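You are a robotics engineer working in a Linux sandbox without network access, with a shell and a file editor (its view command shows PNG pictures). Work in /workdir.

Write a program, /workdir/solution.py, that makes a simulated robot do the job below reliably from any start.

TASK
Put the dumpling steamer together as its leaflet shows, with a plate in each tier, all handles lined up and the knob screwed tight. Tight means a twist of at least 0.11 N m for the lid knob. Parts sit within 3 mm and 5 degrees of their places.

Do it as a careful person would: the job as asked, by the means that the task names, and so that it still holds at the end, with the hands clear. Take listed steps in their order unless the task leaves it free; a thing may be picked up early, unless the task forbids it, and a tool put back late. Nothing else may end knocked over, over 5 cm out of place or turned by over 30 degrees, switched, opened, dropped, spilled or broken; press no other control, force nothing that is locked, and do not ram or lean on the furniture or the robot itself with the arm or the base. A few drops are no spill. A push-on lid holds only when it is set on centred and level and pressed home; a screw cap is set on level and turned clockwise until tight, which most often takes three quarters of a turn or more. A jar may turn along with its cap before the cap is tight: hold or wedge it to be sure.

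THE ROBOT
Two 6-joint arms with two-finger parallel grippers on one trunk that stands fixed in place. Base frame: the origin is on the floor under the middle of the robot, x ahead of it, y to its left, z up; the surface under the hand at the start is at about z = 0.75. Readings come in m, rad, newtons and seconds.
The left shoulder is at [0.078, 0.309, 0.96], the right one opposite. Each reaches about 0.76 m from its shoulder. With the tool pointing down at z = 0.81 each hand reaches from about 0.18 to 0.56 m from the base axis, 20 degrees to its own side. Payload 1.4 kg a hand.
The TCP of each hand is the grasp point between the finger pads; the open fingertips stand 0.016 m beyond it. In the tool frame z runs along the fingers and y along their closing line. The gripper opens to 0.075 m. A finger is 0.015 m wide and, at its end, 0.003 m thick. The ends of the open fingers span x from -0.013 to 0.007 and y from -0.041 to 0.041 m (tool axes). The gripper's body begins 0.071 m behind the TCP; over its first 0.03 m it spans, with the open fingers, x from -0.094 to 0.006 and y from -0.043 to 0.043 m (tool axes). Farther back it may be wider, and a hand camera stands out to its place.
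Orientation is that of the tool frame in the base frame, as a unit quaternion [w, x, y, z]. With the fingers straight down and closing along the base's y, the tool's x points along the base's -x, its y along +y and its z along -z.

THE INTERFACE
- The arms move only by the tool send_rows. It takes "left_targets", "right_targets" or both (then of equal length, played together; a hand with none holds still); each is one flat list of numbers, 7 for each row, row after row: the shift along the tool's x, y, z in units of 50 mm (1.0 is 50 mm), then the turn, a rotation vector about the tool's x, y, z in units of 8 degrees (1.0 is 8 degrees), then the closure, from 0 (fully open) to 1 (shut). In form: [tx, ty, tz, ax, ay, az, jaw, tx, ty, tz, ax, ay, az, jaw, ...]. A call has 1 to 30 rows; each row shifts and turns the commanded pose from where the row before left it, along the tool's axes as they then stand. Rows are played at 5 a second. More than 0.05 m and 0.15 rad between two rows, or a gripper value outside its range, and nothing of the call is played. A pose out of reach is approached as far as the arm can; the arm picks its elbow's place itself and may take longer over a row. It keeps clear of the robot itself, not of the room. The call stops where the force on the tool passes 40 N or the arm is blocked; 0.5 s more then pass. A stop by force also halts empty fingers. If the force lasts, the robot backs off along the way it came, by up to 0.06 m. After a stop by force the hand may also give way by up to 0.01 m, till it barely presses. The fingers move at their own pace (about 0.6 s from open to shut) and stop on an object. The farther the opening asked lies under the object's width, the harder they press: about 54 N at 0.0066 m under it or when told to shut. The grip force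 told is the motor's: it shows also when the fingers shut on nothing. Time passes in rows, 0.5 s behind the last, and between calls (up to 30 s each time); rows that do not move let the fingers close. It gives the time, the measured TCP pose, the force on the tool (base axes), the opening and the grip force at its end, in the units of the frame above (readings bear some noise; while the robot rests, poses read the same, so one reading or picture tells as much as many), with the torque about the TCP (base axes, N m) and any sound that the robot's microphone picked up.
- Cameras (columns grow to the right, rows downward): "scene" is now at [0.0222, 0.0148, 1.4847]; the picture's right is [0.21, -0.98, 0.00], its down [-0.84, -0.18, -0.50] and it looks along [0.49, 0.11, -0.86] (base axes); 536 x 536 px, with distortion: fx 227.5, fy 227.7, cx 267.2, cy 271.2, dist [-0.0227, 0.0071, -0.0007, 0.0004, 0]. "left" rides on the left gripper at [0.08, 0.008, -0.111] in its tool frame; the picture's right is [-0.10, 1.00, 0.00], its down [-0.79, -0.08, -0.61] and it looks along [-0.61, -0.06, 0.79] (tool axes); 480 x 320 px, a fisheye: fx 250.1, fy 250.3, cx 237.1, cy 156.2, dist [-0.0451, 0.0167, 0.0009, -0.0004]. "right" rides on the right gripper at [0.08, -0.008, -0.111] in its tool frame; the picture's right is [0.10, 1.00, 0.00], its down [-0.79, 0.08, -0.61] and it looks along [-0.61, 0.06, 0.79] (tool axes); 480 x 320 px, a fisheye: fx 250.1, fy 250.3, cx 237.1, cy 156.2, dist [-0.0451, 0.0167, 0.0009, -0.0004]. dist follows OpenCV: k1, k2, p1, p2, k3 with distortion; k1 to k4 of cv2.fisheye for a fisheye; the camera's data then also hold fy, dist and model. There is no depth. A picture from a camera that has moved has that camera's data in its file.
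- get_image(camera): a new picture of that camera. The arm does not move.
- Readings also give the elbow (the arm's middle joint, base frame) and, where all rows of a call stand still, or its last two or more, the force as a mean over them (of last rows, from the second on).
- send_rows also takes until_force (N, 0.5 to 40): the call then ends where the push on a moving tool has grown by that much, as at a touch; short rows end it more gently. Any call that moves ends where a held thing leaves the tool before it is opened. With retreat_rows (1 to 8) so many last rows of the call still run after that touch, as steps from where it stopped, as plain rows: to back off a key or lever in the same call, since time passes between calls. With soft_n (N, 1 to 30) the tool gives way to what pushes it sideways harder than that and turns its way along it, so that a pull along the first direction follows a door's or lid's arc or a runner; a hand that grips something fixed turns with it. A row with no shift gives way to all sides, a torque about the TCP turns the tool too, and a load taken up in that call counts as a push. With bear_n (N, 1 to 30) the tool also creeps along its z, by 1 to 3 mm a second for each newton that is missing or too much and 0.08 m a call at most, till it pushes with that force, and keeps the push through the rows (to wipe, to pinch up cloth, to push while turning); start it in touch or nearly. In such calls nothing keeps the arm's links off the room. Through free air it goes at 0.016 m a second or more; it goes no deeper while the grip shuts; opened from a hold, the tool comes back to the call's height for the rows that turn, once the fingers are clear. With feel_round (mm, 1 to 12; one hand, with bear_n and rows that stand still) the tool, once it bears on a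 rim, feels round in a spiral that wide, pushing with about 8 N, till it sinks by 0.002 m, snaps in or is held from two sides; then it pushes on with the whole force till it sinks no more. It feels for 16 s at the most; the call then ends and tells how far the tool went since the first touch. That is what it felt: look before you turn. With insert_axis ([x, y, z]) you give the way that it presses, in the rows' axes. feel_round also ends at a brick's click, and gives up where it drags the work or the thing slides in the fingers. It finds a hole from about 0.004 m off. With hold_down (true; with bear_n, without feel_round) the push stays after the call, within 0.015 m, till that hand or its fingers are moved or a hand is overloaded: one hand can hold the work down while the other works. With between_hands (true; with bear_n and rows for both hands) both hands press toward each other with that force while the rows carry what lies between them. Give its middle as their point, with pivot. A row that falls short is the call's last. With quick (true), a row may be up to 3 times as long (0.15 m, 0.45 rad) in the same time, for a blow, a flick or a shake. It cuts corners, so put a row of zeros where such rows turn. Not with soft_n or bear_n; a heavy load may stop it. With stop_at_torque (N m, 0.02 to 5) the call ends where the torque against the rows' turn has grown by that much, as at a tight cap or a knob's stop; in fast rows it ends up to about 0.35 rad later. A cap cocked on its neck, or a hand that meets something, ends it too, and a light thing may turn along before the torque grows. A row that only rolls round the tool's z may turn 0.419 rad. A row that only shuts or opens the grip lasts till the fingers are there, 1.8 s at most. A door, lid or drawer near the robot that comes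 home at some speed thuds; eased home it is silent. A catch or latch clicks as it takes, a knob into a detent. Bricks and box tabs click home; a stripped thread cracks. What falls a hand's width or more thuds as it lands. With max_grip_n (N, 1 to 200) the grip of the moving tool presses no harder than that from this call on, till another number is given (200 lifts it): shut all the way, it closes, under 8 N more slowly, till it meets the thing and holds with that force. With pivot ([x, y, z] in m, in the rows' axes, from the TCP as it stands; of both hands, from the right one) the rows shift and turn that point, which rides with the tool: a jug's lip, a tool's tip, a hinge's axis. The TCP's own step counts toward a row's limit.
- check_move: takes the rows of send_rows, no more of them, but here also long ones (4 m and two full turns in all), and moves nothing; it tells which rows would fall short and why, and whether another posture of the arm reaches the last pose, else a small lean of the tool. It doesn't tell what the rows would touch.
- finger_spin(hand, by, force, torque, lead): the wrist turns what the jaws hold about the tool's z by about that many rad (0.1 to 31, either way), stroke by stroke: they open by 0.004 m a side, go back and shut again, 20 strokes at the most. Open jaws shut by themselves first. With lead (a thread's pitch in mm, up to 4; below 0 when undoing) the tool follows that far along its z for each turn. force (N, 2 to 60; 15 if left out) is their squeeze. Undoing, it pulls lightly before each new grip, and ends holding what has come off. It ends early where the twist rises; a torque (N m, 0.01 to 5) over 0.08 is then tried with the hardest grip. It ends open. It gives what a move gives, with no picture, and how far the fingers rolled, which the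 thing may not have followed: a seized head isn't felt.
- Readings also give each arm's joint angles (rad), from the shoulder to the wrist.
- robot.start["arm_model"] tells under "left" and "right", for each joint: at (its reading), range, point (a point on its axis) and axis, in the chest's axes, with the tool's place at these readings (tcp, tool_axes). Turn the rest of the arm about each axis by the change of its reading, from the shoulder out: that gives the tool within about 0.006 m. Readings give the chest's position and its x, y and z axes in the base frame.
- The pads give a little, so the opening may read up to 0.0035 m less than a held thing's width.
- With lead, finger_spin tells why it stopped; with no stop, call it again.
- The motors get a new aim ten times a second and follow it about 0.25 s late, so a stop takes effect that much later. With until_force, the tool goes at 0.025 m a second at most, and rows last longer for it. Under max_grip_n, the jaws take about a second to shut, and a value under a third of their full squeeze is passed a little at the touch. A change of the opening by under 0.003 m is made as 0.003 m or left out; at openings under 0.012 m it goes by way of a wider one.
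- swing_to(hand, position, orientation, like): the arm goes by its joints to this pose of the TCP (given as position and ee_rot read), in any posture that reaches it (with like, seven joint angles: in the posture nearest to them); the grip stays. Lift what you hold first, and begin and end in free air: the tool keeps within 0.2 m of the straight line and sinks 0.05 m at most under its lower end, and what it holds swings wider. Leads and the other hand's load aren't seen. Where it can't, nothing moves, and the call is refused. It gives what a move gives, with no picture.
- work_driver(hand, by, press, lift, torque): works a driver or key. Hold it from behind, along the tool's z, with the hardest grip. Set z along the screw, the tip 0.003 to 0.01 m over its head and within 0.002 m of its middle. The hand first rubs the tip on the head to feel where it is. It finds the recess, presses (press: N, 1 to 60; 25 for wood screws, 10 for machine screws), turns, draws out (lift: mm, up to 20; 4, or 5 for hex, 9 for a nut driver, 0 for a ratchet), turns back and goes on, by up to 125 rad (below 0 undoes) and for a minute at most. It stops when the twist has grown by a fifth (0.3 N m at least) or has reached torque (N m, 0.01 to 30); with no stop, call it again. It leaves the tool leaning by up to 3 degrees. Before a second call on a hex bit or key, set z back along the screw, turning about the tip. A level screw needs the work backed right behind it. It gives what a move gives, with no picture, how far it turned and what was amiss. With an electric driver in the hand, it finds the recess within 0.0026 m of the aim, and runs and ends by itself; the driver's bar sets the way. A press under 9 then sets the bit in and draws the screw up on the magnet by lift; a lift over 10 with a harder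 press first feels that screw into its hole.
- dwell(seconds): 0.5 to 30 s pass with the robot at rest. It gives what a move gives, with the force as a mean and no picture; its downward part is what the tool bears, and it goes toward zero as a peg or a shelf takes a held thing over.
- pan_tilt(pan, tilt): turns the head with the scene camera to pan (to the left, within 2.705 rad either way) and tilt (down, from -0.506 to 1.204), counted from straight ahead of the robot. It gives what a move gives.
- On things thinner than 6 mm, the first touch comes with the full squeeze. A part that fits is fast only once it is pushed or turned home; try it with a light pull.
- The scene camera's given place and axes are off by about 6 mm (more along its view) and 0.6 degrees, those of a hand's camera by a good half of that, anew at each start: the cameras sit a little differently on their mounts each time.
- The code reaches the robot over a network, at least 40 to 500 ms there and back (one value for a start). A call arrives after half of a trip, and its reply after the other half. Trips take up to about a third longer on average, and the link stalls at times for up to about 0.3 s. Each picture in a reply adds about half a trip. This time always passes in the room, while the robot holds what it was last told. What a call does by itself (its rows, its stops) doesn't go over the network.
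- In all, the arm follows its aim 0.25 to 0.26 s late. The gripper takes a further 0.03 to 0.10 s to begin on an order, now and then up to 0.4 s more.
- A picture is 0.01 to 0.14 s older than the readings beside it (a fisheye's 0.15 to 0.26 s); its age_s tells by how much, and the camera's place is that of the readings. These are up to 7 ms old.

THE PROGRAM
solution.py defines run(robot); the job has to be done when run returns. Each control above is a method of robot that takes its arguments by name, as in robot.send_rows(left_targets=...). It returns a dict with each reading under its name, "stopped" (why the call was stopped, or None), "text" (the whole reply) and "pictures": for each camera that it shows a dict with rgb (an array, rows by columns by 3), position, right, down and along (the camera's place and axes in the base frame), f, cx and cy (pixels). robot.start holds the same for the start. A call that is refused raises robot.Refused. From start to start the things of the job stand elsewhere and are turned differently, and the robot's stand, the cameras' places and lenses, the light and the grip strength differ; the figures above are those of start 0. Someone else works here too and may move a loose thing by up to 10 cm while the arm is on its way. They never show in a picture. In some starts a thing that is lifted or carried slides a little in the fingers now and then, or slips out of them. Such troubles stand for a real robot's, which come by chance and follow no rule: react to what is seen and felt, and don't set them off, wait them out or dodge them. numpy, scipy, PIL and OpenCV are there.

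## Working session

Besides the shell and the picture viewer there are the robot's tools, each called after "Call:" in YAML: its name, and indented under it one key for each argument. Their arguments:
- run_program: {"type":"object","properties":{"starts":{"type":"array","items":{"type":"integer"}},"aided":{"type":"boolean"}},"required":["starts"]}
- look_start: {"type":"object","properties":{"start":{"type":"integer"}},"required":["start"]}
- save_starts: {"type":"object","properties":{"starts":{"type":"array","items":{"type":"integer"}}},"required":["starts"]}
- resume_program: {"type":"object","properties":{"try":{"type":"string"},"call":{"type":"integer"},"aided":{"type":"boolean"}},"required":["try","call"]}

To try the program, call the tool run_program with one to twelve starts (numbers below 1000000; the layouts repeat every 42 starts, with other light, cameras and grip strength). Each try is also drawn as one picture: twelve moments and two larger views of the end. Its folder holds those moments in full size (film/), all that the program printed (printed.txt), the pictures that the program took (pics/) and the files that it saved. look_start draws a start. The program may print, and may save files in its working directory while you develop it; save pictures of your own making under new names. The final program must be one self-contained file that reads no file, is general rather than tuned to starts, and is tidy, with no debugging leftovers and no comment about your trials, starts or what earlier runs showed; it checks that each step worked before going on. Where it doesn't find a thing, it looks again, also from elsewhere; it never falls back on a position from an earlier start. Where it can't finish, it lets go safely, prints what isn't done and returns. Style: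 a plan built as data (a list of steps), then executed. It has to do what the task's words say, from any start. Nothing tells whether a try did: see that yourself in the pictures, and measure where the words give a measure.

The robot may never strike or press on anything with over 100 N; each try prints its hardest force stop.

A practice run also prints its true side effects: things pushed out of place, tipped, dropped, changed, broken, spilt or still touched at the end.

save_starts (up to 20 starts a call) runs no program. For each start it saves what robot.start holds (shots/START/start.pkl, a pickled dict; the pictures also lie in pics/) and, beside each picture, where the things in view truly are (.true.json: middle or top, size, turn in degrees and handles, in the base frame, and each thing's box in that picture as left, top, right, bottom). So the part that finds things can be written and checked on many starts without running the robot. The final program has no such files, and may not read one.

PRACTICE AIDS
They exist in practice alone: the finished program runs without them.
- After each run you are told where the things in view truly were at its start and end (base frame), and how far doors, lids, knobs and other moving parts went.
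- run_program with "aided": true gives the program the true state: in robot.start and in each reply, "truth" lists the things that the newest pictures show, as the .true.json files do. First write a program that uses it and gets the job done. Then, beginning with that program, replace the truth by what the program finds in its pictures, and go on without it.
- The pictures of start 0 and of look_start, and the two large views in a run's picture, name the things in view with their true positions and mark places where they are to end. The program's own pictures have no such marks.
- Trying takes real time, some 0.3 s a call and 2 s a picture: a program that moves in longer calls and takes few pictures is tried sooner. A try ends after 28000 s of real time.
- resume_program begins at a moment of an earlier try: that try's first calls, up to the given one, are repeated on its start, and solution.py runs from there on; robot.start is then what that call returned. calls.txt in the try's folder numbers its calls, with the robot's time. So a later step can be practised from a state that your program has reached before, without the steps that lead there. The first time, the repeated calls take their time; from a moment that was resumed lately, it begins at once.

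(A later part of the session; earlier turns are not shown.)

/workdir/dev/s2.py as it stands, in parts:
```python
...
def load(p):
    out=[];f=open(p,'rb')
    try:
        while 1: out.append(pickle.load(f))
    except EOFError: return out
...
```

```bash
cd /workdir && sed -n '/STEP screw/,$p' runs/043_start35/trace.txt | grep 'STACK\|TROUBLE\|STEP\|align<line\|right jaws\|TEXT' | cut -c1-230 | head -70
```

```text
 783.3 c488 STEP screw the knob tight
 784.9 c489 right jaws 75 -> 75.1 0.0
 791.0 c493     STACK est t(1.5,-0.1;1.2) t(2.5,0.7;0.9) t(3.1,0.5;0.1) l(4.5,0.3;0.6) TRUE t(1,-1;1) t(2,0;1) t(2,0;1) l(3,0;1) k(3,0;33) pot [0.427, 0.124] -90.0
 810.9 c502 right jaws 0 -> 35.6 34.2
1070.8 c599   TEXT ['stopped in row 16 (left hand): the torque grew by the amount asked; the commanded pose is now the measured one']
1070.8 c599 TROUBLE the left hand stopped in row 16 (left hand): the torque grew by the amount asked; the commanded pose is now the measured one play<move<stroke
1079.3 c606   TEXT ['stopped in row 3 (left hand): the torque grew by the amount asked; the commanded pose is now the measured one']
1079.3 c606 TROUBLE the left hand stopped in row 3 (left hand): the torque grew by the amount asked; the commanded pose is now the measured one play<move<stroke
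1083.5 c609 right jaws 75 -> 74.7 0.0
1085.5 c610 STEP straighten the stack
1091.3 c615     STACK est t(1.4,3.5;0.4) t(3.0,4.3;-0.6) t(3.1,1.8;-0.2) l(2.2,-0.2;2.5) TRUE t(1,1;0) t(1,3;0) t(-1,-1;1) l(-4,-4;5) k(-4,-6;37) pot [0.429, 0.125] -91.0
1114.6 c627 right jaws 0 -> 35.8 34.4
1116.0 c628 right align<line_up n1 to [427  27 854] off [ 1.0  0.3 -0.0] 0.4 F [ 3.3  1.9 -1.8] Tz 0.06 
1116.0 c630     STACK est t(0.2,0.2;0.9) t(1.4,1.9;-10.0) t(1.2,-1.1;-7.9) l(2.2,-3.5;-3.8) TRUE t(0,-1;-1) t(0,1;-1) t(-2,-3;1) l(-5,-6;4) k(-5,-8;36) pot [0.429, 0.125] -91.0
1121.6 c631 right align<line_up n1 to [426  30 853] off [ 1.1  0.0 -0.5] 0.7 F [-2.9 -1.1  0.5] Tz -0.17 
1121.6 c633     STACK est t(0.4,-0.5;1.8) t(2.3,1.4;-9.0) t(1.7,-1.9;-6.1) l(3.9,-4.2;-2.9) TRUE t(0,-2;0) t(0,0;0) t(-2,-4;2) l(-4,-7;5) k(-5,-9;37) pot [0.429, 0.125] -91.0
1127.7 c634 right jaws 75 -> 74.7 0.1
1131.9 c638     STACK est t(1.3,1.1;0.4) t(3.3,2.5;-7.4) t(4.4,-0.3;-0.7) l(3.2,-1.2;2.6) TRUE t(0,-2;0) t(0,0;0) t(-2,-4;2) l(-4,-7;5) k(-5,-9;37) pot [0.429, 0.125] -91.0
1154.1 c647 right jaws 0 -> 35.6 32.7
1155.9 c648 right align<line_up n1 to [430  26 896] off [3.3 0.3 1.5] 0.8 F [-0.4  0.4  1.8] Tz -0.11 
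1155.9 c650     STACK est t(0.8,1.1;1.0) t(2.4,1.0;4.3) t(1.8,-1.3;0.7) l(1.4,-2.8;4.2) TRUE t(1,-1;1) t(2,1;1) t(0,-4;2) l(-2,-8;7) k(-3,-10;39) pot [0.428, 0.125] -92.0
1162.0 c651 right align<line_up n1 to [427  28 896] off [4.3 1.7 1.7] 0.8 F [-1.3 -0.3 -0.4] Tz -0.13 
1162.0 c653     STACK est t(0.5,0.7;1.0) t(1.8,0.9;1.1) t(1.2,-1.6;0.7) l(1.2,-3.2;4.1) TRUE t(1,-2;0) t(1,0;1) t(-1,-4;2) l(-3,-9;6) k(-3,-11;38) pot [0.428, 0.125] -92.0
1169.0 c654 right align<line_up n1 to [426  27 897] off [4.5 1.6 2.1] 1.0 F [ 2.6  3.0 -0.2] Tz -0.08 
1169.0 c656     STACK est t(-0.2,0.9;1.0) t(1.2,1.7;-8.9) t(0.4,-2.1;0.8) l(0.7,-3.2;3.9) TRUE t(0,-2;1) t(1,0;1) t(-1,-5;2) l(-3,-9;6) k(-4,-11;38) pot [0.428, 0.124] -93.0
1175.4 c657 right align<line_up n1 to [427  26 896] off [4.6 1.4 2.0] 1.1 F [ 4.6  2.1 -0.1] Tz -0.06 
1175.4 c659     STACK est t(-0.8,1.0;1.0) t(0.8,1.4;-8.4) t(-0.4,-2.2;0.9) l(0.1,-3.1;4.0) TRUE t(-1,-2;1) t(0,0;1) t(-3,-4;2) l(-4,-9;7) k(-5,-11;39) pot [0.428, 0.122] -94.0
1182.5 c660 right jaws 75 -> 74.5 0.1
1186.5 c664     STACK est t(-0.1,2.1;1.7) t(2.4,3.2;0.2) t(3.2,0.5;0.0) l(2.3,-1.2;3.9) TRUE t(-1,-2;1) t(0,0;1) t(-3,-5;2) l(-4,-9;7) k(-5,-11;39) pot [0.428, 0.122] -94.0
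1209.0 c673 right jaws 0 -> 35.6 34.7
1210.2 c674 right align<line_up n1 to [427  26 854] off [1.2 1.7 0.6] 0.3 F [ 9.0  6.4 -5.3] Tz 0.03 
1210.2 c676     STACK est t(-0.1,-0.1;1.6) t(3.2,3.2;-7.8) t(1.9,-0.2;-5.1) l(4.2,-3.5;-2.6) TRUE t(-1,-2;0) t(0,0;0) t(-3,-5;1) l(-5,-9;5) k(-5,-11;37) pot [0.428, 0.121] -94.0
1217.4 c677 right jaws 75 -> 74.5 0.0
1221.5 c681     STACK est t(0.5,1.7;0.4) t(3.9,3.8;-1.6) t(4.7,1.6;-1.6) l(3.6,-0.8;2.0) TRUE t(-1,-2;0) t(0,0;0) t(-3,-5;1) l(-5,-9;5) k(-5,-11;37) pot [0.428, 0.121] -94.0
1242.7 c689 right jaws 0 -> 35.6 36.6
1243.9 c690 right align<line_up n1 to [429  28 897] off [4.4 2.7 2.0] 1.2 F [ 1.6  2.3 -0.4] Tz -0.21 
1243.9 c692     STACK est t(-0.4,0.7;0.4) t(0.8,1.5;-1.2) t(0.9,1.0;-0.9) l(0.4,-2.7;3.0) TRUE t(0,-1;0) t(1,0;0) t(-2,-4;1) l(-4,-8;5) k(-5,-10;37) pot [0.427, 0.12] -94.0
1250.2 c693 right align<line_up n1 to [425  27 896] off [4.0 2.5 2.0] 1.0 F [ 2.6  3.2 -0.3] Tz -0.19 
1250.2 c695     STACK est t(-0.5,0.8;0.4) t(0.8,1.5;-3.9) t(1.0,1.3;-1.3) l(0.4,-2.5;-2.1) TRUE t(0,-1;0) t(1,1;0) t(-2,-4;1) l(-4,-8;6) k(-5,-10;38) pot [0.426, 0.118] -94.0
1256.3 c696 right align<line_up n1 to [426  28 896] off [4.3 3.0 2.0] 1.1 F [ 2.4  3.7 -2.2] Tz -0.13 
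1256.3 c698     STACK est t(-0.4,0.8;0.4) t(0.7,1.6;-8.1) t(1.0,1.2;-1.2) l(0.4,-2.3;-2.0) TRUE t(-1,-2;0) t(0,0;1) t(-3,-5;2) l(-5,-9;6) k(-5,-11;38) pot [0.426, 0.118] -94.0
1262.6 c699 right align<line_up n1 to [426  28 895] off [4.0 3.5 1.7] 1.3 F [3.6 4.5 0.3] Tz -0.19 
1262.6 c701     STACK est t(-0.5,0.7;0.4) t(0.7,1.8;-8.2) t(1.2,0.7;-1.2) l(0.6,-2.4;-2.0) TRUE t(0,-1;0) t(0,1;1) t(-2,-4;2) l(-4,-8;6) k(-5,-10;38) pot [0.425, 0.116] -94.0
1269.3 c702 right jaws 75 -> 75.1 0.1
1273.4 c706     STACK est t(0.8,2.1;0.5) t(3.0,4.1;-1.0) t(2.8,1.6;-0.9) l(2.1,0.8;3.2) TRUE t(0,-1;0) t(0,0;0) t(-2,-4;1) l(-4,-8;6) k(-5,-10;38) pot [0.425, 0.116] -94.0
1295.3 c716 right jaws 0 -> 35.6 34.2
1296.5 c717 right align<line_up n1 to [428  26 855] off [ 2.6 -0.0  1.5] 0.3 F [2.1 3.0 0.0] Tz -0.13 
1296.5 c719     STACK est t(0.2,-0.2;2.8) t(3.7,2.5;-8.8) t(2.6,-0.5;-5.7) l(1.9,-1.8;-3.5) TRUE t(0,-1;0) t(1,1;0) t(-2,-4;1) l(-4,-8;5) k(-4,-10;37) pot [0.425, 0.115] -94.0
1302.6 c720 right jaws 75 -> 74.5 0.0
1306.5 c724     STACK est t(1.4,1.6;0.4) t(4.1,3.3;-2.3) t(4.1,0.9;-1.9) l(2.8,0.1;2.7) TRUE t(0,-1;0) t(1,0;0) t(-2,-4;1) l(-4,-8;5) k(-4,-10;37) pot [0.425, 0.115] -94.0
1326.3 c732 right jaws 0 -> 35.6 34.1
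1327.6 c733 right align<line_up n1 to [428  26 895] off [2.5 1.0 0.2] 1.1 F [-2.0  1.5  0.0] Tz -0.12 
1327.6 c735     STACK est t(-0.6,0.9;0.5) t(0.6,1.0;2.0) t(-0.2,-1.5;-0.1) l(0.3,-2.5;-3.1) TRUE t(-1,-1;1) t(0,1;0) t(-2,-4;2) l(-4,-8;6) k(-5,-10;38) pot [0.425, 0.114] -94.0
1332.9 c736 right align<line_up n1 to [426  28 894] off [2.7 1.5 0.3] 1.0 F [0.0 1.7 1.3] Tz -0.15 
1332.9 c738     STACK est t(-0.7,1.1;0.6) t(0.6,1.3;-3.6) t(0.1,-1.7;-0.2) l(0.6,-2.4;-2.6) TRUE t(0,-1;0) t(1,0;0) t(-2,-4;1) l(-4,-9;5) k(-4,-10;37) pot [0.424, 0.114] -93.0
1338.4 c739 right align<line_up n1 to [426  28 894] off [3.0 2.5 0.5] 1.2 F [ 0.5  3.3 -0.4] Tz -0.14 
1338.4 c741     STACK est t(-0.7,1.1;0.5) t(0.7,1.4;-5.4) t(0.3,-1.2;-0.5) l(0.6,-2.2;-3.1) TRUE t(0,-2;0) t(0,0;0) t(-2,-5;1) l(-4,-9;5) k(-4,-11;37) pot [0.424, 0.114] -93.0
1343.4 c742 right align<line_up n1 to [426  26 894] off [2.9 1.8 0.5] 0.8 F [-1.8  2.8 -1.0] Tz -0.16 
1343.4 c744     STACK est t(-0.7,1.0;0.5) t(0.7,1.1;-7.2) t(0.4,-0.7;-0.5) l(0.7,-2.5;-2.4) TRUE t(0,-2;0) t(0,0;0) t(-2,-5;2) l(-4,-9;6) k(-4,-11;38) pot [0.423, 0.112] -93.0
1348.8 c745 right jaws 75 -> 74.5 0.0
1354.1 c750     STACK est t(0.5,1.8;0.7) t(3.2,4.0;-1.2) t(3.3,1.6;-0.8) l(2.2,0.9;3.8) TRUE t(0,-2;0) t(0,0;0) t(-2,-5;2) l(-4,-9;6) k(-4,-11;38) pot [0.423, 0.112] -93.0
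1376.8 c760 right jaws 0 -> 35.6 34.5
1378.2 c761 right align<line_up n1 to [429  29 896] off [2.9 2.8 0.3] 0.7 F [ 1.8  3.0 -1.7] Tz -0.09 
1378.2 c763     STACK est t(-0.5,0.9;0.9) t(0.8,3.4;-7.9) t(-0.1,1.6;0.8) l(0.3,-0.2;-0.0) TRUE t(-1,-2;0) t(0,0;0) t(-3,-5;2) l(-4,-9;6) k(-5,-11;38) pot [0.423, 0.112] -93.0
1384.5 c764 right align<line_up n1 to [425  28 894] off [3.0 2.9 0.2] 0.6 F [ 2.9  4.0 -1.7] Tz -0.12 
1384.5 c766     STACK est t(-0.8,1.0;0.4) t(0.7,2.6;-7.2) t(0.4,0.4;-0.6) l(0.3,-1.5;-0.9) TRUE t(0,-2;0) t(0,0;0) t(-2,-5;1) l(-4,-9;6) k(-4,-11;38) pot [0.421, 0.109] -93.0
1390.1 c767 right align<line_up n1 to [425  26 892] off [ 1.8  3.2 -0.1] 0.8 F [ 2.2  5.0 -0.6] Tz -0.12 
1390.1 c769     STACK est t(-0.9,0.9;0.5) t(0.8,2.3;-5.0) t(0.7,0.4;-1.0) l(0.1,-2.0;-0.5) TRUE t(0,-1;0) t(0,0;0) t(-2,-4;1) l(-4,-9;6) k(-4,-10;38) pot [0.42, 0.106] -93.0
1396.8 c770 right align<line_up n1 to [426  26 893] off [1.8 3.3 0.3] 0.7 F [ 0.8  2.8 -1.9] Tz -0.11 
1396.8 c772     STACK est t(-0.7,0.8;0.4) t(0.6,2.2;-7.3) t(0.6,0.3;-0.7) l(0.3,-1.8;-0.7) TRUE t(0,-1;1) t(0,0;1) t(-2,-5;2) l(-4,-9;6) k(-4,-11;38) pot [0.419, 0.104] -93.0
```

```bash
cd /workdir && sed -n '/STEP plate in the third/,/STEP lid/p' runs/043_start33/trace.txt | grep -v bias | cut -c1-230 | head -70
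```

```text
 496.8 c267 STEP plate in the third tier
 516.4 c268 left travel<park n3 to [ 169  548 1018] off [-0.8 -1.6 -2.4] 0.4 F [1.2 1.5 1.2] Tz 0.00 
 520.3 c269 right travel<park n1 to [ 239 -329 1001] off [-1.4  0.9  1.3] 0.5 F [-0.7  0.8 -1.5] Tz 0.01 
 520.3 c270 SURVEY stack 6 pot err [-2.3 -5.9  0.0] yaw -1.8 tilt 0.0/0
 520.3 c270 PLAN plate left final True cost 2.0 from [709.0 267.0 754.0] to [352.0  94.0 907.0] tilt 46 yaw -0 -> 0
 522.9 c271 left jaws 40 -> 39.9 0.0
 527.5 c272 left travel<pick n1 to [688 271 846] off [ 6.1  4.5 13.5] 1.6 F [-5.3  0.7  2.4] Tz 0.05 
 527.5 c273   pic61 look<pick<fetch q 0.16 (106+33) moved 31.2 4.3 plate err [358.2 165.5 -65.6] yaw 0.0 tilt 3.8/0 [1.2s]
 527.5 c273 TROUBLE the left camera does not find the plate where it is expected look<pick<fetch
 530.3 c274 left jaws 40 -> 39.9 0.3
 532.1 c275 left recover<attempt n1 to [655 272 861] off [ -2.8   1.2 -11.8] 1.2 F [11.8 -0.6 -1.4] Tz 0.05 
 536.6 c276 left travel<park n1 to [ 171  549 1022] off [ 1.0 -1.1  1.6] 0.3 F [-1.3 -1.8 -1.9] Tz 0.04 
 536.6 c277 SURVEY stack 6 pot err [-2.3 -5.9  0.0] yaw -1.8 tilt 0.0/0
 536.6 c277     [439 531 754] lid err [ 4.5  0.8 -4.1] yaw -0.1 tilt 0.3/0
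 536.6 c277     [316  90 911] plate err [-35.9 -11.4  45.3] yaw 0.0 tilt 1.0/0
 536.6 c277     [ 456 -315  756] knob err [ 3.1 -3.0 -1.7] yaw 0.0 tilt 0.1/0
 542.8 c278 left jaws 75 -> 75.0 0.0
 551.6 c280 left travel<stand_by n3 to [280 148 997] off [-2.8  1.2 -0.6] 0.4 F [-3.3 -1.9 -3.4] Tz 0.12 
 551.6 c281   pic63 look<accept<add q 0.41 (280+73) moved 3.0 1.2 plate err [-35.9 -11.4  45.3] yaw 0.0 tilt 1.0/0 [1.7s]
 551.6 c281 PLAN plate left final True cost 0.0 from [351.0  93.0 907.0] to [352.0  94.0 907.0] tilt 13 yaw -50 -> -50
 557.1 c282 left jaws 40 -> 39.9 0.1
 559.8 c283 left travel<pick n3 to [347  99 991] off [ 1.7 -0.6  3.2] 0.3 F [0.8 0.4 0.6] Tz 0.03 
 559.8 c284   pic64 look<pick<fetch q 0.30 (60+26) moved 28.7 2.6 plate err [-2.0 -6.6 35.9] yaw 0.0 tilt 2.7/0 [1.0s]
 563.4 c285 left reach<pick n1 to [345  99 951] off [ 0.0 -0.2 -0.7] 0.2 F [ 2.4 -1.1  0.4] Tz -0.01 
 563.4 c286   pic65 look<pick<fetch q 0.50 (40+31) moved 18.6 3.4 plate err [-1.7 -6.6 31.1] yaw 0.0 tilt 0.6/0 [0.3s]
 565.6 c287 left reach<pick n1 to [346 100 948] off [0.1 0.9 0.8] 0.2 F [ 1.0 -0.7  0.7] Tz 0.03 
 568.1 c288 left pick<fetch n2 to [347  97 920] off [-1.0  0.2 -1.7] 0.4 F [0.0 0.2 0.3] Tz 0.02 
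 568.1 c289   pic66 look<pick<fetch q 0.19 (41+41) moved 4.3 4.8 plate err [-2.5 -6.1 30.0] yaw 0.0 tilt 2.9/0 [0.3s]
 568.1 c289 TROUBLE the left camera does not find the plate where it is expected look<pick<fetch
 570.0 c290 left jaws 40 -> 39.9 0.0
 571.9 c291 left recover<attempt n1 to [340 105 960] off [-0.5 -0.3  0.6] 0.3 F [ 2.0 -3.0 -0.2] Tz 0.07 
 577.2 c292 left travel<park n3 to [ 171  550 1021] off [1.1 0.2 1.0] 0.2 F [-0.2 -1.4 -0.5] Tz -0.06 
 577.2 c293 SURVEY stack 6 pot err [-2.3 -5.9  0.0] yaw -1.8 tilt 0.0/0
 577.2 c293     [439 531 754] lid err [ 4.5  0.8 -4.1] yaw -0.1 tilt 0.3/0
 577.2 c293     [350  94 897] plate err [-1.7 -6.6 31.1] yaw 0.0 tilt 0.6/0
 577.2 c293     [ 456 -315  756] knob err [ 3.1 -3.0 -1.7] yaw 0.0 tilt 0.1/0
 579.8 c294 left jaws 75 -> 75.0 0.0
 584.3 c295 left travel<stand_by n1 to [316 123 998] off [ 1.0 -1.2  0.3] 0.3 F [-1.5  0.5 -0.6] Tz 0.01 
 584.3 c296   pic68 look<accept<add q 0.49 (350+85) moved 7.3 0.4 plate err [-1.7 -6.6 31.1] yaw 0.0 tilt 0.6/0 [1.4s]
 584.3 c296     misfit accept<add 0.22 TRUE plate-tier [ -1.0   1.0 -28.5] yaw -1 tilt 0 EST [ 0.7  0.2 12.8] yaw 88.6 tilt 1.0
 584.3 c296 DONE plate in the third tier
 584.3 c296 STEP lid
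```

```bash
cd /workdir && cp solution.py /tmp/clean_044.py && cat > solution.py <<'E'
import numpy as np
def show(r):
    print([(t['name'][-4:],t['centre'],t['yaw'],t['tilt']) for t in r['truth'] if 'board' not in t['name'] and 'leaf' not in t['name']])
def run(robot):
    for k in range(14):
        r=robot.dwell(seconds=.8)
        print(r['time_s'],'L',r['left_position'],r['left_contact_force'],'R',r['right_position'],r['right_contact_force'],r['right_gripper_width'],r['stopped'])
    show(robot.get_image(camera='left'))
E
echo
```

```text
(no output)
```

Call:
resume_program:
  try: "043_start28"
  call: 508
  aided: true

```text
start 28: the program ran to its end; ended at 886 s after 15 calls; force stops 0; side effects: st tier is still touched; st lid is still touched; picture: runs/045_start28/film.png
truly, at the start (base frame, m): steamer pot middle [0.425, 0.118, 0.785], turned -90.0 degrees; steamer tier middle [0.315, 0.34, 0.784], turned -62.0 degrees; perforated plate middle [0.318, -0.093, 0.77], turned -90.0 degrees; steamer tier middle [0.485, 0.34, 0.784], turned -62.0 degrees; perforated plate middle [0.569, -0.098, 0.77], turned 36.0 degrees; steamer tier middle [0.32, 0.611, 0.784], turned -6.0 degrees; perforated plate middle [0.284, -0.319, 0.77], turned 108.0 degrees; steamer lid middle [0.51, 0.581, 0.78], turned -90.0 degrees; lid knob middle [0.278, 0.041, 0.762], turned -121.0 degrees; plate board middle [0.4, -0.175, 0.754], turned -90.0 degrees; tier board middle [0.4, 0.435, 0.754], turned -90.0 degrees
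truly, at the end (base frame, m): steamer pot middle [0.426, 0.12, 0.785], turned -90.0 degrees; steamer tier middle [0.427, 0.119, 0.836], turned -90.0 degrees; steamer tier middle [0.428, 0.119, 0.878], turned -90.0 degrees; steamer tier middle [0.428, 0.117, 0.92], turned -89.0 degrees; steamer lid middle [0.428, 0.116, 0.958], turned -90.0 degrees; lid knob middle [0.428, 0.116, 0.984], turned 47.0 degrees; plate board middle [0.4, -0.175, 0.754], turned -90.0 degrees; steamer leaflet middle [0.787, 0.16, 0.883], turned -86.0 degrees; tier board middle [0.4, 0.435, 0.754], turned -90.0 degrees
867.3 L [0.4261, 0.1202, 0.9999] [-2.6, 1.0, -1.0] R [0.4353, 0.0193, 0.9313] [0.3, -0.1, -0.7] 0.0356 None
868.7 L [0.4261, 0.1202, 0.9999] [-1.5, 0.6, 0.8] R [0.4353, 0.0193, 0.9313] [0.0, 0.2, 0.8] 0.0356 None
870.1 L [0.4261, 0.1202, 0.9999] [-2.2, 1.3, -0.3] R [0.4353, 0.0193, 0.9313] [-0.6, 0.0, 0.4] 0.0356 None
871.5 L [0.4262, 0.1202, 0.9999] [-1.4, 1.1, -0.4] R [0.4353, 0.0193, 0.9313] [-0.5, 0.2, 0.6] 0.0356 None
872.8 L [0.4262, 0.1202, 0.9999] [-2.1, 0.3, -1.1] R [0.4352, 0.0193, 0.9313] [0.0, -0.2, 0.2] 0.0356 None
874.2 L [0.4262, 0.1202, 0.9999] [-1.9, -0.2, -1.7] R [0.4352, 0.0193, 0.9313] [-0.2, -1.0, -0.3] 0.0356 None
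875.6 L [0.4262, 0.1201, 0.9999] [-2.0, 0.4, -0.3] R [0.4352, 0.0193, 0.9313] [0.2, 0.2, -0.3] 0.0356 None
877.0 L [0.4262, 0.1201, 0.9999] [-2.2, -0.3, -0.4] R [0.4352, 0.0193, 0.9313] [-0.1, -0.1, 0.2] 0.0356 None
878.4 L [0.4262, 0.1201, 0.9999] [-1.1, -0.1, -0.6] R [0.4352, 0.0193, 0.9313] [-0.2, 0.2, -0.4] 0.0356 None
879.8 L [0.4262, 0.1201, 0.9999] [-2.2, 1.1, -0.4] R [0.4352, 0.0193, 0.9313] [0.4, 0.5, 1.1] 0.0356 None
881.2 L [0.4263, 0.1201, 0.9999] [-0.7, 0.9, -0.8] R [0.4352, 0.0193, 0.9313] [-1.3, -0.1, 0.2] 0.0356 None
882.6 L [0.4263, 0.1201, 0.9999] [-2.0, 0.1, -0.6] R [0.4352, 0.0193, 0.9313] [-0.4, -0.2, -0.5] 0.0356 None
884.0 L [0.4263, 0.1201, 0.9999] [-1.9, 0.7, -0.1] R [0.4352, 0.0193, 0.9313] [0.0, -0.1, 0.6] 0.0356 None
885.4 L [0.4263, 0.1201, 0.9999] [-1.7, 0.5, -0.9] R [0.4352, 0.0193, 0.9313] [-0.8, -0.1, 0.1] 0.0356 None
[(' pot', [0.426, 0.12, 0.785], -90.0, 0), ('tier', [0.427, 0.119, 0.836], -90.0, 0), ('late', [0.428, 0.117, 0.92], -89.0, 0), ('tier', [0.428, 0.119, 0.878], -90.0, 0), ('late', [0.428, 0.12, 0.878], 34.0, 0), ('tier', [0.428, 0.117, 0.92], -89.0, 0), ('late', [0.428, 0.118, 0.836], 106.0, 0), (' lid', [0.428, 0.116, 0.958], -90.0, 0), ('knob', [0.428, 0.116, 0.984], 47.0, 0)]
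```

```bash
cd /workdir && python - <<'E'
import pickle
C=[];f=open('runs/043_start28/calls.pkl','rb')
try:
    while 1:C.append(pickle.load(f))
except EOFError: pass
rows=C[508][1]['left_targets']
open('solution.py','w').write(f'''
import numpy as np
ROWS={rows}
def show(r):
    print('   ',[(t['name'][-4:],t['centre'],t['yaw'],t['tilt']) for t in r['truth'] if t['centre'][2]>.9])
def run(robot):
    R=np.array(ROWS).reshape(-1,7)
    for a,b in ((0,24),):
        r=robot.send_rows(left_targets=R[a:b].ravel().tolist())
        print(b,r['time_s'],'L',r['left_position'],r['left_contact_force'],'R',r['right_position'],r['right_contact_force'],r['right_gripper_width'],r['stopped'])
        show(robot.get_image(camera='left'))
    robot.get_image(camera='scene'); robot.get_image(camera='right')
''')
E
```

```text
(no output)
```

Call:
resume_program:
  try: "043_start28"
  call: 508
  aided: true

```text
start 28: the program ran to its end; ended at 872 s after 4 calls; force stops 0; side effects: st tier is still touched; st lid is still touched; picture: runs/046_start28/film.png
truly, at the start (base frame, m): steamer pot middle [0.425, 0.118, 0.785], turned -90.0 degrees; steamer tier middle [0.315, 0.34, 0.784], turned -62.0 degrees; perforated plate middle [0.318, -0.093, 0.77], turned -90.0 degrees; steamer tier middle [0.485, 0.34, 0.784], turned -62.0 degrees; perforated plate middle [0.569, -0.098, 0.77], turned 36.0 degrees; steamer tier middle [0.32, 0.611, 0.784], turned -6.0 degrees; perforated plate middle [0.284, -0.319, 0.77], turned 108.0 degrees; steamer lid middle [0.51, 0.581, 0.78], turned -90.0 degrees; lid knob middle [0.278, 0.041, 0.762], turned -121.0 degrees; plate board middle [0.4, -0.175, 0.754], turned -90.0 degrees; tier board middle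 [0.4, 0.435, 0.754], turned -90.0 degrees
truly, at the end (base frame, m): steamer pot middle [0.426, 0.12, 0.785], turned -90.0 degrees; steamer tier middle [0.427, 0.119, 0.836], turned -90.0 degrees; steamer tier middle [0.428, 0.119, 0.878], turned -90.0 degrees; steamer tier middle [0.427, 0.117, 0.92], turned -89.0 degrees; steamer lid middle [0.428, 0.116, 0.958], turned -90.0 degrees; lid knob middle [0.428, 0.116, 0.984], turned 47.0 degrees; plate board middle [0.4, -0.175, 0.754], turned -90.0 degrees; steamer leaflet middle [0.787, 0.16, 0.883], turned -86.0 degrees; tier board middle [0.4, 0.435, 0.754], turned -90.0 degrees
24 871.3 L [0.424, 0.11, 0.9998] [-2.3, 1.5, -1.9] R [0.4352, 0.0193, 0.9313] [-0.2, 0.6, -0.2] 0.0356 None
    [('tier', [0.427, 0.117, 0.92], -89.0, 0), (' lid', [0.428, 0.116, 0.958], -90.0, 0), ('knob', [0.428, 0.116, 0.984], 47.0, 0)]
```

```bash
cd /workdir && cp /tmp/clean_044.py solution.py; sed -n '/STEP screw/,/STEP straighten/p' runs/043_start35/trace.txt | grep 'KNOB\|STROKE' | cut -c1-150; cat > dev/s3.py <<'E'
import pickle,numpy as np,glob,sys
np.set_printoptions(precision=1,suppress=True,linewidth=200)
def load(p):
    C=[];f=open(p,'rb')
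    try:
        while 1:C.append(pickle.load(f))
    except EOFError: return C
for d in sorted(sum([glob.glob(f'/workdir/runs/{r}*') for r in sys.argv[1:]],[])):
    try: C=load(d+'/calls.pkl')
    except Exception: continue
    prev=None; held=0; pt=None
    for i,(n,k,r,w) in enumerate(C):
        if 'right_position' not in r: continue
        holding=abs(r['right_gripper_width']-.0355)<.002 and r['right_grip_force']>10
        p=np.array(r['right_position'])
        if holding and prev is not None:
            held+=r['time_s']-pt
            if 'right_targets' not in k and np.linalg.norm(p-prev)>.0012: print('   ',d.split('/')[-1],i+1,w,'right jumped',(p-prev)*1e3,r['stopped'] and r['stopped'][:80])
        prev=p if holding else None; pt=r['time_s']
        if r['stopped'] and 'limit' in r['stopped']: print('   ',d.split('/')[-1],i+1,w,r['stopped'][:100])
E
python dev/s3.py 03 041 042 043
```

```text
 810.9 c502 STROKEPLAN 12 24.99999999999999 [ 30.0 -80.0]
 815.2 c505 KNOB 35.0 screwed 0 TRUE knob z 36 rel yaw 32 lid [0.43, 0.124, 0.958] yaw -90.0 tilt 0
 816.9 c507 KNOB 35.3 screwed 0 TRUE knob z 36 rel yaw 32 lid [0.43, 0.124, 0.958] yaw -90.0 tilt 0
 819.6 c509 KNOB 35.6 screwed 0 TRUE knob z 36 rel yaw 32 lid [0.43, 0.124, 0.958] yaw -90.0 tilt 0
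 823.2 c511 KNOB 35.0 screwed 0 TRUE knob z 36 rel yaw 32 lid [0.43, 0.124, 0.958] yaw -90.0 tilt 0
 827.2 c513 KNOB 34.5 screwed 0 TRUE knob z 36 rel yaw 32 lid [0.43, 0.124, 0.958] yaw -90.0 tilt 0
 839.3 c517 STROKE 110 False
 844.5 c519 KNOB 34.1 screwed 110 TRUE knob z 36 rel yaw 282 lid [0.428, 0.124, 0.958] yaw -89.0 tilt 0
 855.9 c524 STROKE 110 False
 861.3 c526 KNOB 34.0 screwed 220 TRUE knob z 36 rel yaw 172 lid [0.428, 0.125, 0.958] yaw -89.0 tilt 0
 874.0 c531 STROKE 110 False
 879.4 c533 KNOB 33.6 screwed 330 TRUE knob z 35 rel yaw 62 lid [0.428, 0.125, 0.958] yaw -89.0 tilt 0
 893.4 c538 STROKE 110 False
 898.6 c540 KNOB 33.5 screwed 440 TRUE knob z 35 rel yaw 313 lid [0.429, 0.124, 0.958] yaw -90.0 tilt 0
 909.8 c545 STROKE 109 False
 915.0 c547 KNOB 33.1 screwed 549 TRUE knob z 35 rel yaw 204 lid [0.429, 0.124, 0.958] yaw -90.0 tilt 0
 928.1 c550 STROKE 110 False
 933.3 c552 KNOB 33.2 screwed 659 TRUE knob z 34 rel yaw 94 lid [0.429, 0.124, 0.958] yaw -90.0 tilt 0
 944.7 c557 STROKE 109 False
 949.9 c559 KNOB 32.6 screwed 768 TRUE knob z 34 rel yaw 345 lid [0.43, 0.124, 0.958] yaw -90.0 tilt 0
 961.5 c563 STROKE 110 False
 966.7 c565 KNOB 32.2 screwed 878 TRUE knob z 34 rel yaw 235 lid [0.43, 0.124, 0.958] yaw -90.0 tilt 0
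 976.5 c568 STROKE 109 False
 981.8 c570 KNOB 32.1 screwed 987 TRUE knob z 33 rel yaw 127 lid [0.429, 0.123, 0.958] yaw -90.0 tilt 0
 994.4 c574 STROKE 110 False
 999.6 c576 KNOB 31.5 screwed 1096 TRUE knob z 33 rel yaw 17 lid [0.429, 0.123, 0.958] yaw -90.0 tilt 0
1009.9 c579 STROKE 110 False
1015.3 c581 KNOB 31.4 screwed 1206 TRUE knob z 33 rel yaw 268 lid [0.426, 0.123, 0.965] yaw -89.0 tilt 3
1027.2 c586 STROKE 110 False
1032.6 c588 KNOB 31.1 screwed 1317 TRUE knob z 33 rel yaw 158 lid [0.426, 0.123, 0.964] yaw -89.0 tilt 3
1054.8 c593 STROKE 110 False
1060.0 c595 KNOB 31.0 screwed 1427 TRUE knob z 32 rel yaw 49 lid [0.428, 0.123, 0.964] yaw -90.0 tilt 3
1071.8 c600 STROKE 30 True
1073.8 c602 KNOB 30.9 screwed 1456 TRUE knob z 32 rel yaw 32 lid [0.429, 0.122, 0.964] yaw -91.0 tilt 3
1080.3 c607 STROKE 0 True
    031_start6 404 play<set_jaws<approach_knob<screw_knob right jumped [ 1.1 -0.6  0.4] None
    033_start16 539 play<move<stroke<screw_knob right jumped [0.8 0.2 1. ] None
    033_start24 473 play<move<screw_knob<attempt right jumped [ 0.9 -1.2 -0.4] None
    033_start24 475 play<move<reach<grip_knob right jumped [-0.8  1.   0.2] None
    033_start24 544 play<set_jaws<stroke<screw_knob right jumped [-0.2  1.7  1.9] None
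    037_start29 718 play<set_jaws<approach_knob<screw_knob right jumped [-1.1  1.1  0. ] None
    037_start36 685 play<move<stroke<screw_knob stopped in row 25 (left hand): the force on the tool passed its limit at 40 N (the readings are from
    039_start22 558 play<move<screw_knob<attempt right jumped [0.7 0.7 2.3] None
    039_start22 755 play<move<creep<centre stopped in row 2 (left hand): the force on the tool passed its limit at 40 N (the readings are from 
    041_start2 566 play<move<reach<stroke right jumped [ 1.2 -0.3  0.2] None
    043_start28 509 play<move<screw_knob<attempt right jumped [10.1 -0.5 12. ] stopped in row 24 (left hand): the force on the tool passed its limit at 153 N (
    043_start28 509 play<move<screw_knob<attempt stopped in row 24 (left hand): the force on the tool passed its limit at 153 N (the readings are fro
    043_start28 536 play<set_jaws<approach_knob<screw_knob right jumped [-0.7  1.  -0.3] None
    043_start35 579 play<set_jaws<stroke<screw_knob right jumped [-1.1 -0.2  1.2] None
```

```bash
cd /workdir; ls; wc -l src/*; cat src/h_job.py
```

```text
build.sh
dev
pics
runs
shots
solution.py
src
start0
  118 src/a_geo.py
  124 src/b_shapes.py
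  327 src/c_vision.py
  147 src/d_scene.py
  162 src/e_arm.py
  175 src/f_hand.py
  138 src/g_plan.py
  227 src/h_job.py
  125 src/i_carry.py
   94 src/j_stack.py
   81 src/k_handles.py
  177 src/l_knob.py
  101 src/m_run.py
 1996 total


# ---------------------------------------------------------------- the job

KIT = ['pot'] + ['tier', 'plate'] * 3 + ['lid', 'knob']
RISE = {('pot', 'tier'): 60 * MM, ('tier', 'tier'): 42 * MM, ('tier', 'plate'): 13 * MM,
        ('tier', 'lid'): 42 * MM, ('lid', 'knob'): 36 * MM}
PLAY = 1.75 * MM          # how far a tier or the lid can shift each way in the rim below it
THREAD = 4 * 2 * np.pi    # how far the knob turns on its stud
STRIDE = 10 * DEG         # between the grips along a stroke
TWIST = .25               # N m at which the knob is left; it counts as tight from 0.11
PARK = {'left': tool((.17, .55, 1.02), 60 * DEG, 10 * DEG), 'right': tool((.24, -.33, 1.), 0, 0)}
HEAD = dict(pan=.33, tilt=.95)
LEANS = ring(6 * DEG, 0, 6)


def all_round(T, count):
    return [T @ level((0, 0, 0), k * 2 * np.pi / count) for k in range(count)]


def turns_of(kind, T):
    """The frames that are as good as T for this kind of part."""
    return all_round(T, 2 if SHAPES[kind].handle_z else 24)


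class Job:
    def __init__(self, robot):
        self.robot, readings = robot, dict(robot.start)
        self.hands = {side: Hand(robot, side, readings) for side in SIGN}
        self.loose, self.stack = [], []
        self.head_bias = np.eye(4)
        self.scene = None
        self.on_table = []
        self.ghosts = []
        self.failed = []
        self.failures = 0
        self.screwed = 0.

    def others(self, *parts):
        return [part for part in self.stack + self.loose if part not in parts]

    def other_hand(self, hand):
        return self.hands['left' if hand.side == 'right' else 'right']

    @property
    def handled(self):
        """The parts of the stack that have handles, from the pot up."""
        return [part for part in self.stack if part.shape.handle_z]

    def on_stack(self, part):
        return any(apart(part.T, pot.T) < .06 for pot in self.stack[:1])

    def place_for(self, kind, stack=None):
        """The frame that the next part takes on the stack."""
        below = [part for part in stack or self.stack if part.kind != 'plate'][-1]
        return level(below.p + UP * RISE[below.kind, kind], yaw_of(self.stack[0].T))

    def stack_before(self, kind):
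        """The stack as it will be when the last part of this kind is due."""
        stack = list(self.stack)
        for next_kind in KIT[len(stack):len(KIT) - 1 - KIT[::-1].index(kind)]:
            stack.append(Part(next_kind, self.place_for(next_kind, stack)))
        return stack

    # ------------------------------------------------------------ moving and looking

    def free_way(self, hand, goal, balls=None):
        load = apply(inverse(hand.grip), hand.load.shape.surface) if hand.load else None

        def room_at(frames):
            return clearance(hand.side, frames, hand.width, self.others(hand.load), load, balls=balls)

        return route(hand.side, hand.T, goal, room_at, .03) or route(hand.side, hand.T, goal, room_at, .015)

    def travel(self, hand, goal):
        other = self.other_hand(hand)
        for _ in range(3):
            way = self.free_way(hand, goal, other.balls if span(other.T, PARK[other.side]) > .08 else None)
            if not way:
                raise Trouble(f'the {hand.side} hand has no free way')
            hand.move(way, step=.025 if hand.load else .035)
            distance, angle = gap(hand.T, goal)
            if distance < .02 and angle < 8 * DEG:
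                return
        raise Trouble(f'the {hand.side} hand does not get there')

    def park(self, hand):
        if gap(hand.T, PARK[hand.side])[0] > .03:
            self.travel(hand, PARK[hand.side])

    def stand_by(self, hand, goal):
        """Brings an empty hand to a place, with its fingers out of its camera's way."""
        if hand.opening != OPEN:
            hand.set_jaws(OPEN)
        if span(hand.T, goal) > .03:
            self.travel(hand, goal)

    def go_to_look(self, p, distance, parts=(), suits=lambda gaze: True):
        """Brings a hand's camera where it sees a point, or the parts there, from about this far and along a gaze that suits.

        Returns that hand, or None if there is no such place."""
        poses = list(itertools.product((1, 1.25, 1.6), (0, -.4, .4), np.arange(0, 360, 20) * DEG, np.arange(0, 46, 15) * DEG))
        frames = np.array([tool(p, yaw, tilt) @ frame(MOUNT['left'][:3, 3] * [-1, 0, -1] + far * distance * unit([.36, aside, -.93]))
                           for far, aside, yaw, tilt in poses])
        costs = np.array([2 * far + abs(aside) for far, aside, _, _ in poses])
        options = [(cost, hand, T) for side, hand in self.hands.items()
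                   for cost, T in zip(costs + strain(side, frames) - joint_room(side, frames), frames) if np.isfinite(cost)]
        for _, hand, T in sorted(options, key=lambda option: option[0]):
            eye = (T @ hand.mount)[:3, 3]
            if (suits(unit(p - eye)) and clearance(hand.side, T[None], OPEN, self.others())[0] > .025
                    and (np.linspace(eye, p, 30) > TRUNK)[:, [0, 2]].any(1).all()
                    and not hidden(p + ring(.02, 0, 6), eye, self.others(*parts)).any() and self.free_way(hand, T)):
                self.park(self.other_hand(hand))
                self.stand_by(hand, T)
                return hand
        return None

    def look(self, hand, parts, sigma=FIXED, reach=5 * DEG, leans=()):
        """Finds parts with a hand's camera and corrects what is believed of them and of the hand."""
        view, before, other = hand.view(), [part.T for part in parts], self.other_hand(hand)
        if apart(other.T, parts[0].T) < .12:
            view.blank_all(other.T, (*finger_pieces(other.width), BODY), 4)
        around = [part for part in self.others(hand.load, *parts) if apart(part.T, view.T) < .35]
        score = locate(view, parts, sigma, around, reach, leans)
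        strayed = np.linalg.norm(apply(view.T, view.pivot) - hand.T[:3, 3])
        if score < FOUND[parts[-1].kind] or strayed > .025 + .01 * self.failures:
            for part, T in zip(parts, before):
                part.T = T
            raise Trouble(f'the {hand.side} camera does not find the {parts[-1].kind} where it is expected')
        hand.trust(view)
        return view

    def is_hidden(self, parts):
        """Whether other parts hide most of these from the head."""
        due, in_all = (support(self.scene, parts, around)[..., 1].sum() for around in (self.others(*parts), ()))
        return due < .5 * in_all

    def still_there(self, parts, sigma):
        """Whether the head sees these parts about where they are believed; it follows them if they have shifted."""
        seen = [Part(part.kind, part.T) for part in parts]
        if self.is_hidden(parts):
            return True
        if settle(self.scene, seen, sigma, self.others(*parts)) < .33:
            return False
        distance, angle = gap(seen[0].T, parts[0].T)
        if distance > 6 * MM or angle > 6 * DEG:
            for part, found in zip(parts, seen):
                part.T = found.T
        return True

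    def find_stack(self):
        """Looks for the whole stack anew, by its top."""
        top = self.handled[-1]
        fits = []
        for T in proposals(self.scene, top.kind, top.p[2], 9):
            T = min(turns_of(top.kind, T), key=lambda T: gap(T, top.T)[1])
            parts = [Part(part.kind, T @ inverse(top.T) @ part.T) for part in self.stack]
            if apart(T, top.T) < .16:
                fits.append((settle(self.scene, parts, spread_of(8, 0, 0, 8)), parts))
        score, parts = max(fits, key=lambda fit: fit[0], default=(0, []))
        if score > .33:
            self.stack = parts

    def forget(self, part):
        """Drops a part that is not where the head has seen it; the head is not believed there again."""
        self.loose.remove(part)
        self.ghosts.append(part)

    def is_ghost(self, part):
        return any(ghost.kind == part.kind and np.linalg.norm(ghost.middle - part.middle) < .02 for ghost in self.ghosts)

    def options(self, kind, known):
        """(quality, part) for where the head sees a missing part; the one whose turn it is may have landed on the stack."""
        fits = fresh(self.scene, kind, known)
        if self.stack and kind == KIT[len(self.stack)]:
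            fits += [fit for fit in candidates(self.scene, kind, known, self.place_for(kind)[2, 3] + 4 * MM) if self.on_stack(fit[1])]
        return sorted((fit for fit in fits if not self.is_ghost(fit[1])), key=lambda fit: -fit[0])

    def survey(self):
        """With the arms out of the way, finds from the head all parts that are not yet on the stack."""
        for hand in self.hands.values():
            self.park(hand)
        self.scene = View(self.robot.get_image(camera='scene')['pictures']['scene'])
        self.scene.T = self.scene.T @ self.head_bias
        for *middle, radius in np.vstack([hand.balls for hand in self.hands.values()]):
            self.scene.blank(middle + rounded_box(0, 1, 1) / MM * max(radius, .01), 2)
        Room.wall = wall_in(self.scene)
        if self.stack and not self.still_there(self.stack, spread_of(5, 0, 0, 4)):
            self.find_stack()
        kept = [part for part in self.loose if part.kind != 'knob' and self.still_there([part], spread_of(5, 2, 2, 5))]
        known = self.stack + kept
        missing = list((Counter(KIT[:-1]) - Counter(part.kind for part in known)).elements())
        found = kept + best_set({kind: self.options(kind, known) for kind in set(missing)}, missing)
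        self.on_table += [apply(part.T, ring(.06, 0, 8))[:, :2] for part in found if part not in kept]
        knobs = [part for part in self.loose if part.kind == 'knob']
        self.loose = found + self.find_knob(self.stack + found, knobs)

    def find_knob(self, around, known):
        if len(self.stack) == len(KIT):
            return []
        places = [knob for knob in knob_places(self.scene, around) if not self.is_ghost(knob)]
        for knob in known:
            places = [place for place in places if apart(place.T, knob.T) < .13]
            if (not places or any(np.linalg.norm(place.middle - knob.middle) < .03 for place in places)
                    or hidden(knob.middle + ring(.025, -.01, 6), self.scene.T[:3, 3], around).any()):
                return known
        return places[:1]

    def search(self, kind):
        """Looks for a part with the hands' cameras: first behind the stack, then all over the table."""
        self.ghosts = []
        spots = [np.array([x, y, TABLE]) for y in (.1, -.22, .45) for x in (.55, .3)]
        for pot in self.stack[:1]:
            spots = [pot.p + .16 * heading(angle) for angle in np.array([0, -50, 50]) * DEG] + spots
        for hand in filter(None, (self.go_to_look(spot, .3) for spot in spots)):
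            view, known = hand.view(), self.others()
            if kind == 'knob':
                fits = [max(knob_poses(view, knob, known), key=lambda fit: fit[0]) for knob in knob_places(view, known)[:3]]
                fits = [(score, Part(kind, T)) for score, T in fits]
            else:
                fits = fresh(view, kind, known)
            score, part = max(fits, key=lambda fit: fit[0], default=(0, None))
            if score > SURE[kind]:
                self.loose.append(part)
                self.on_table.append(part.p[None, :2])
                return
```

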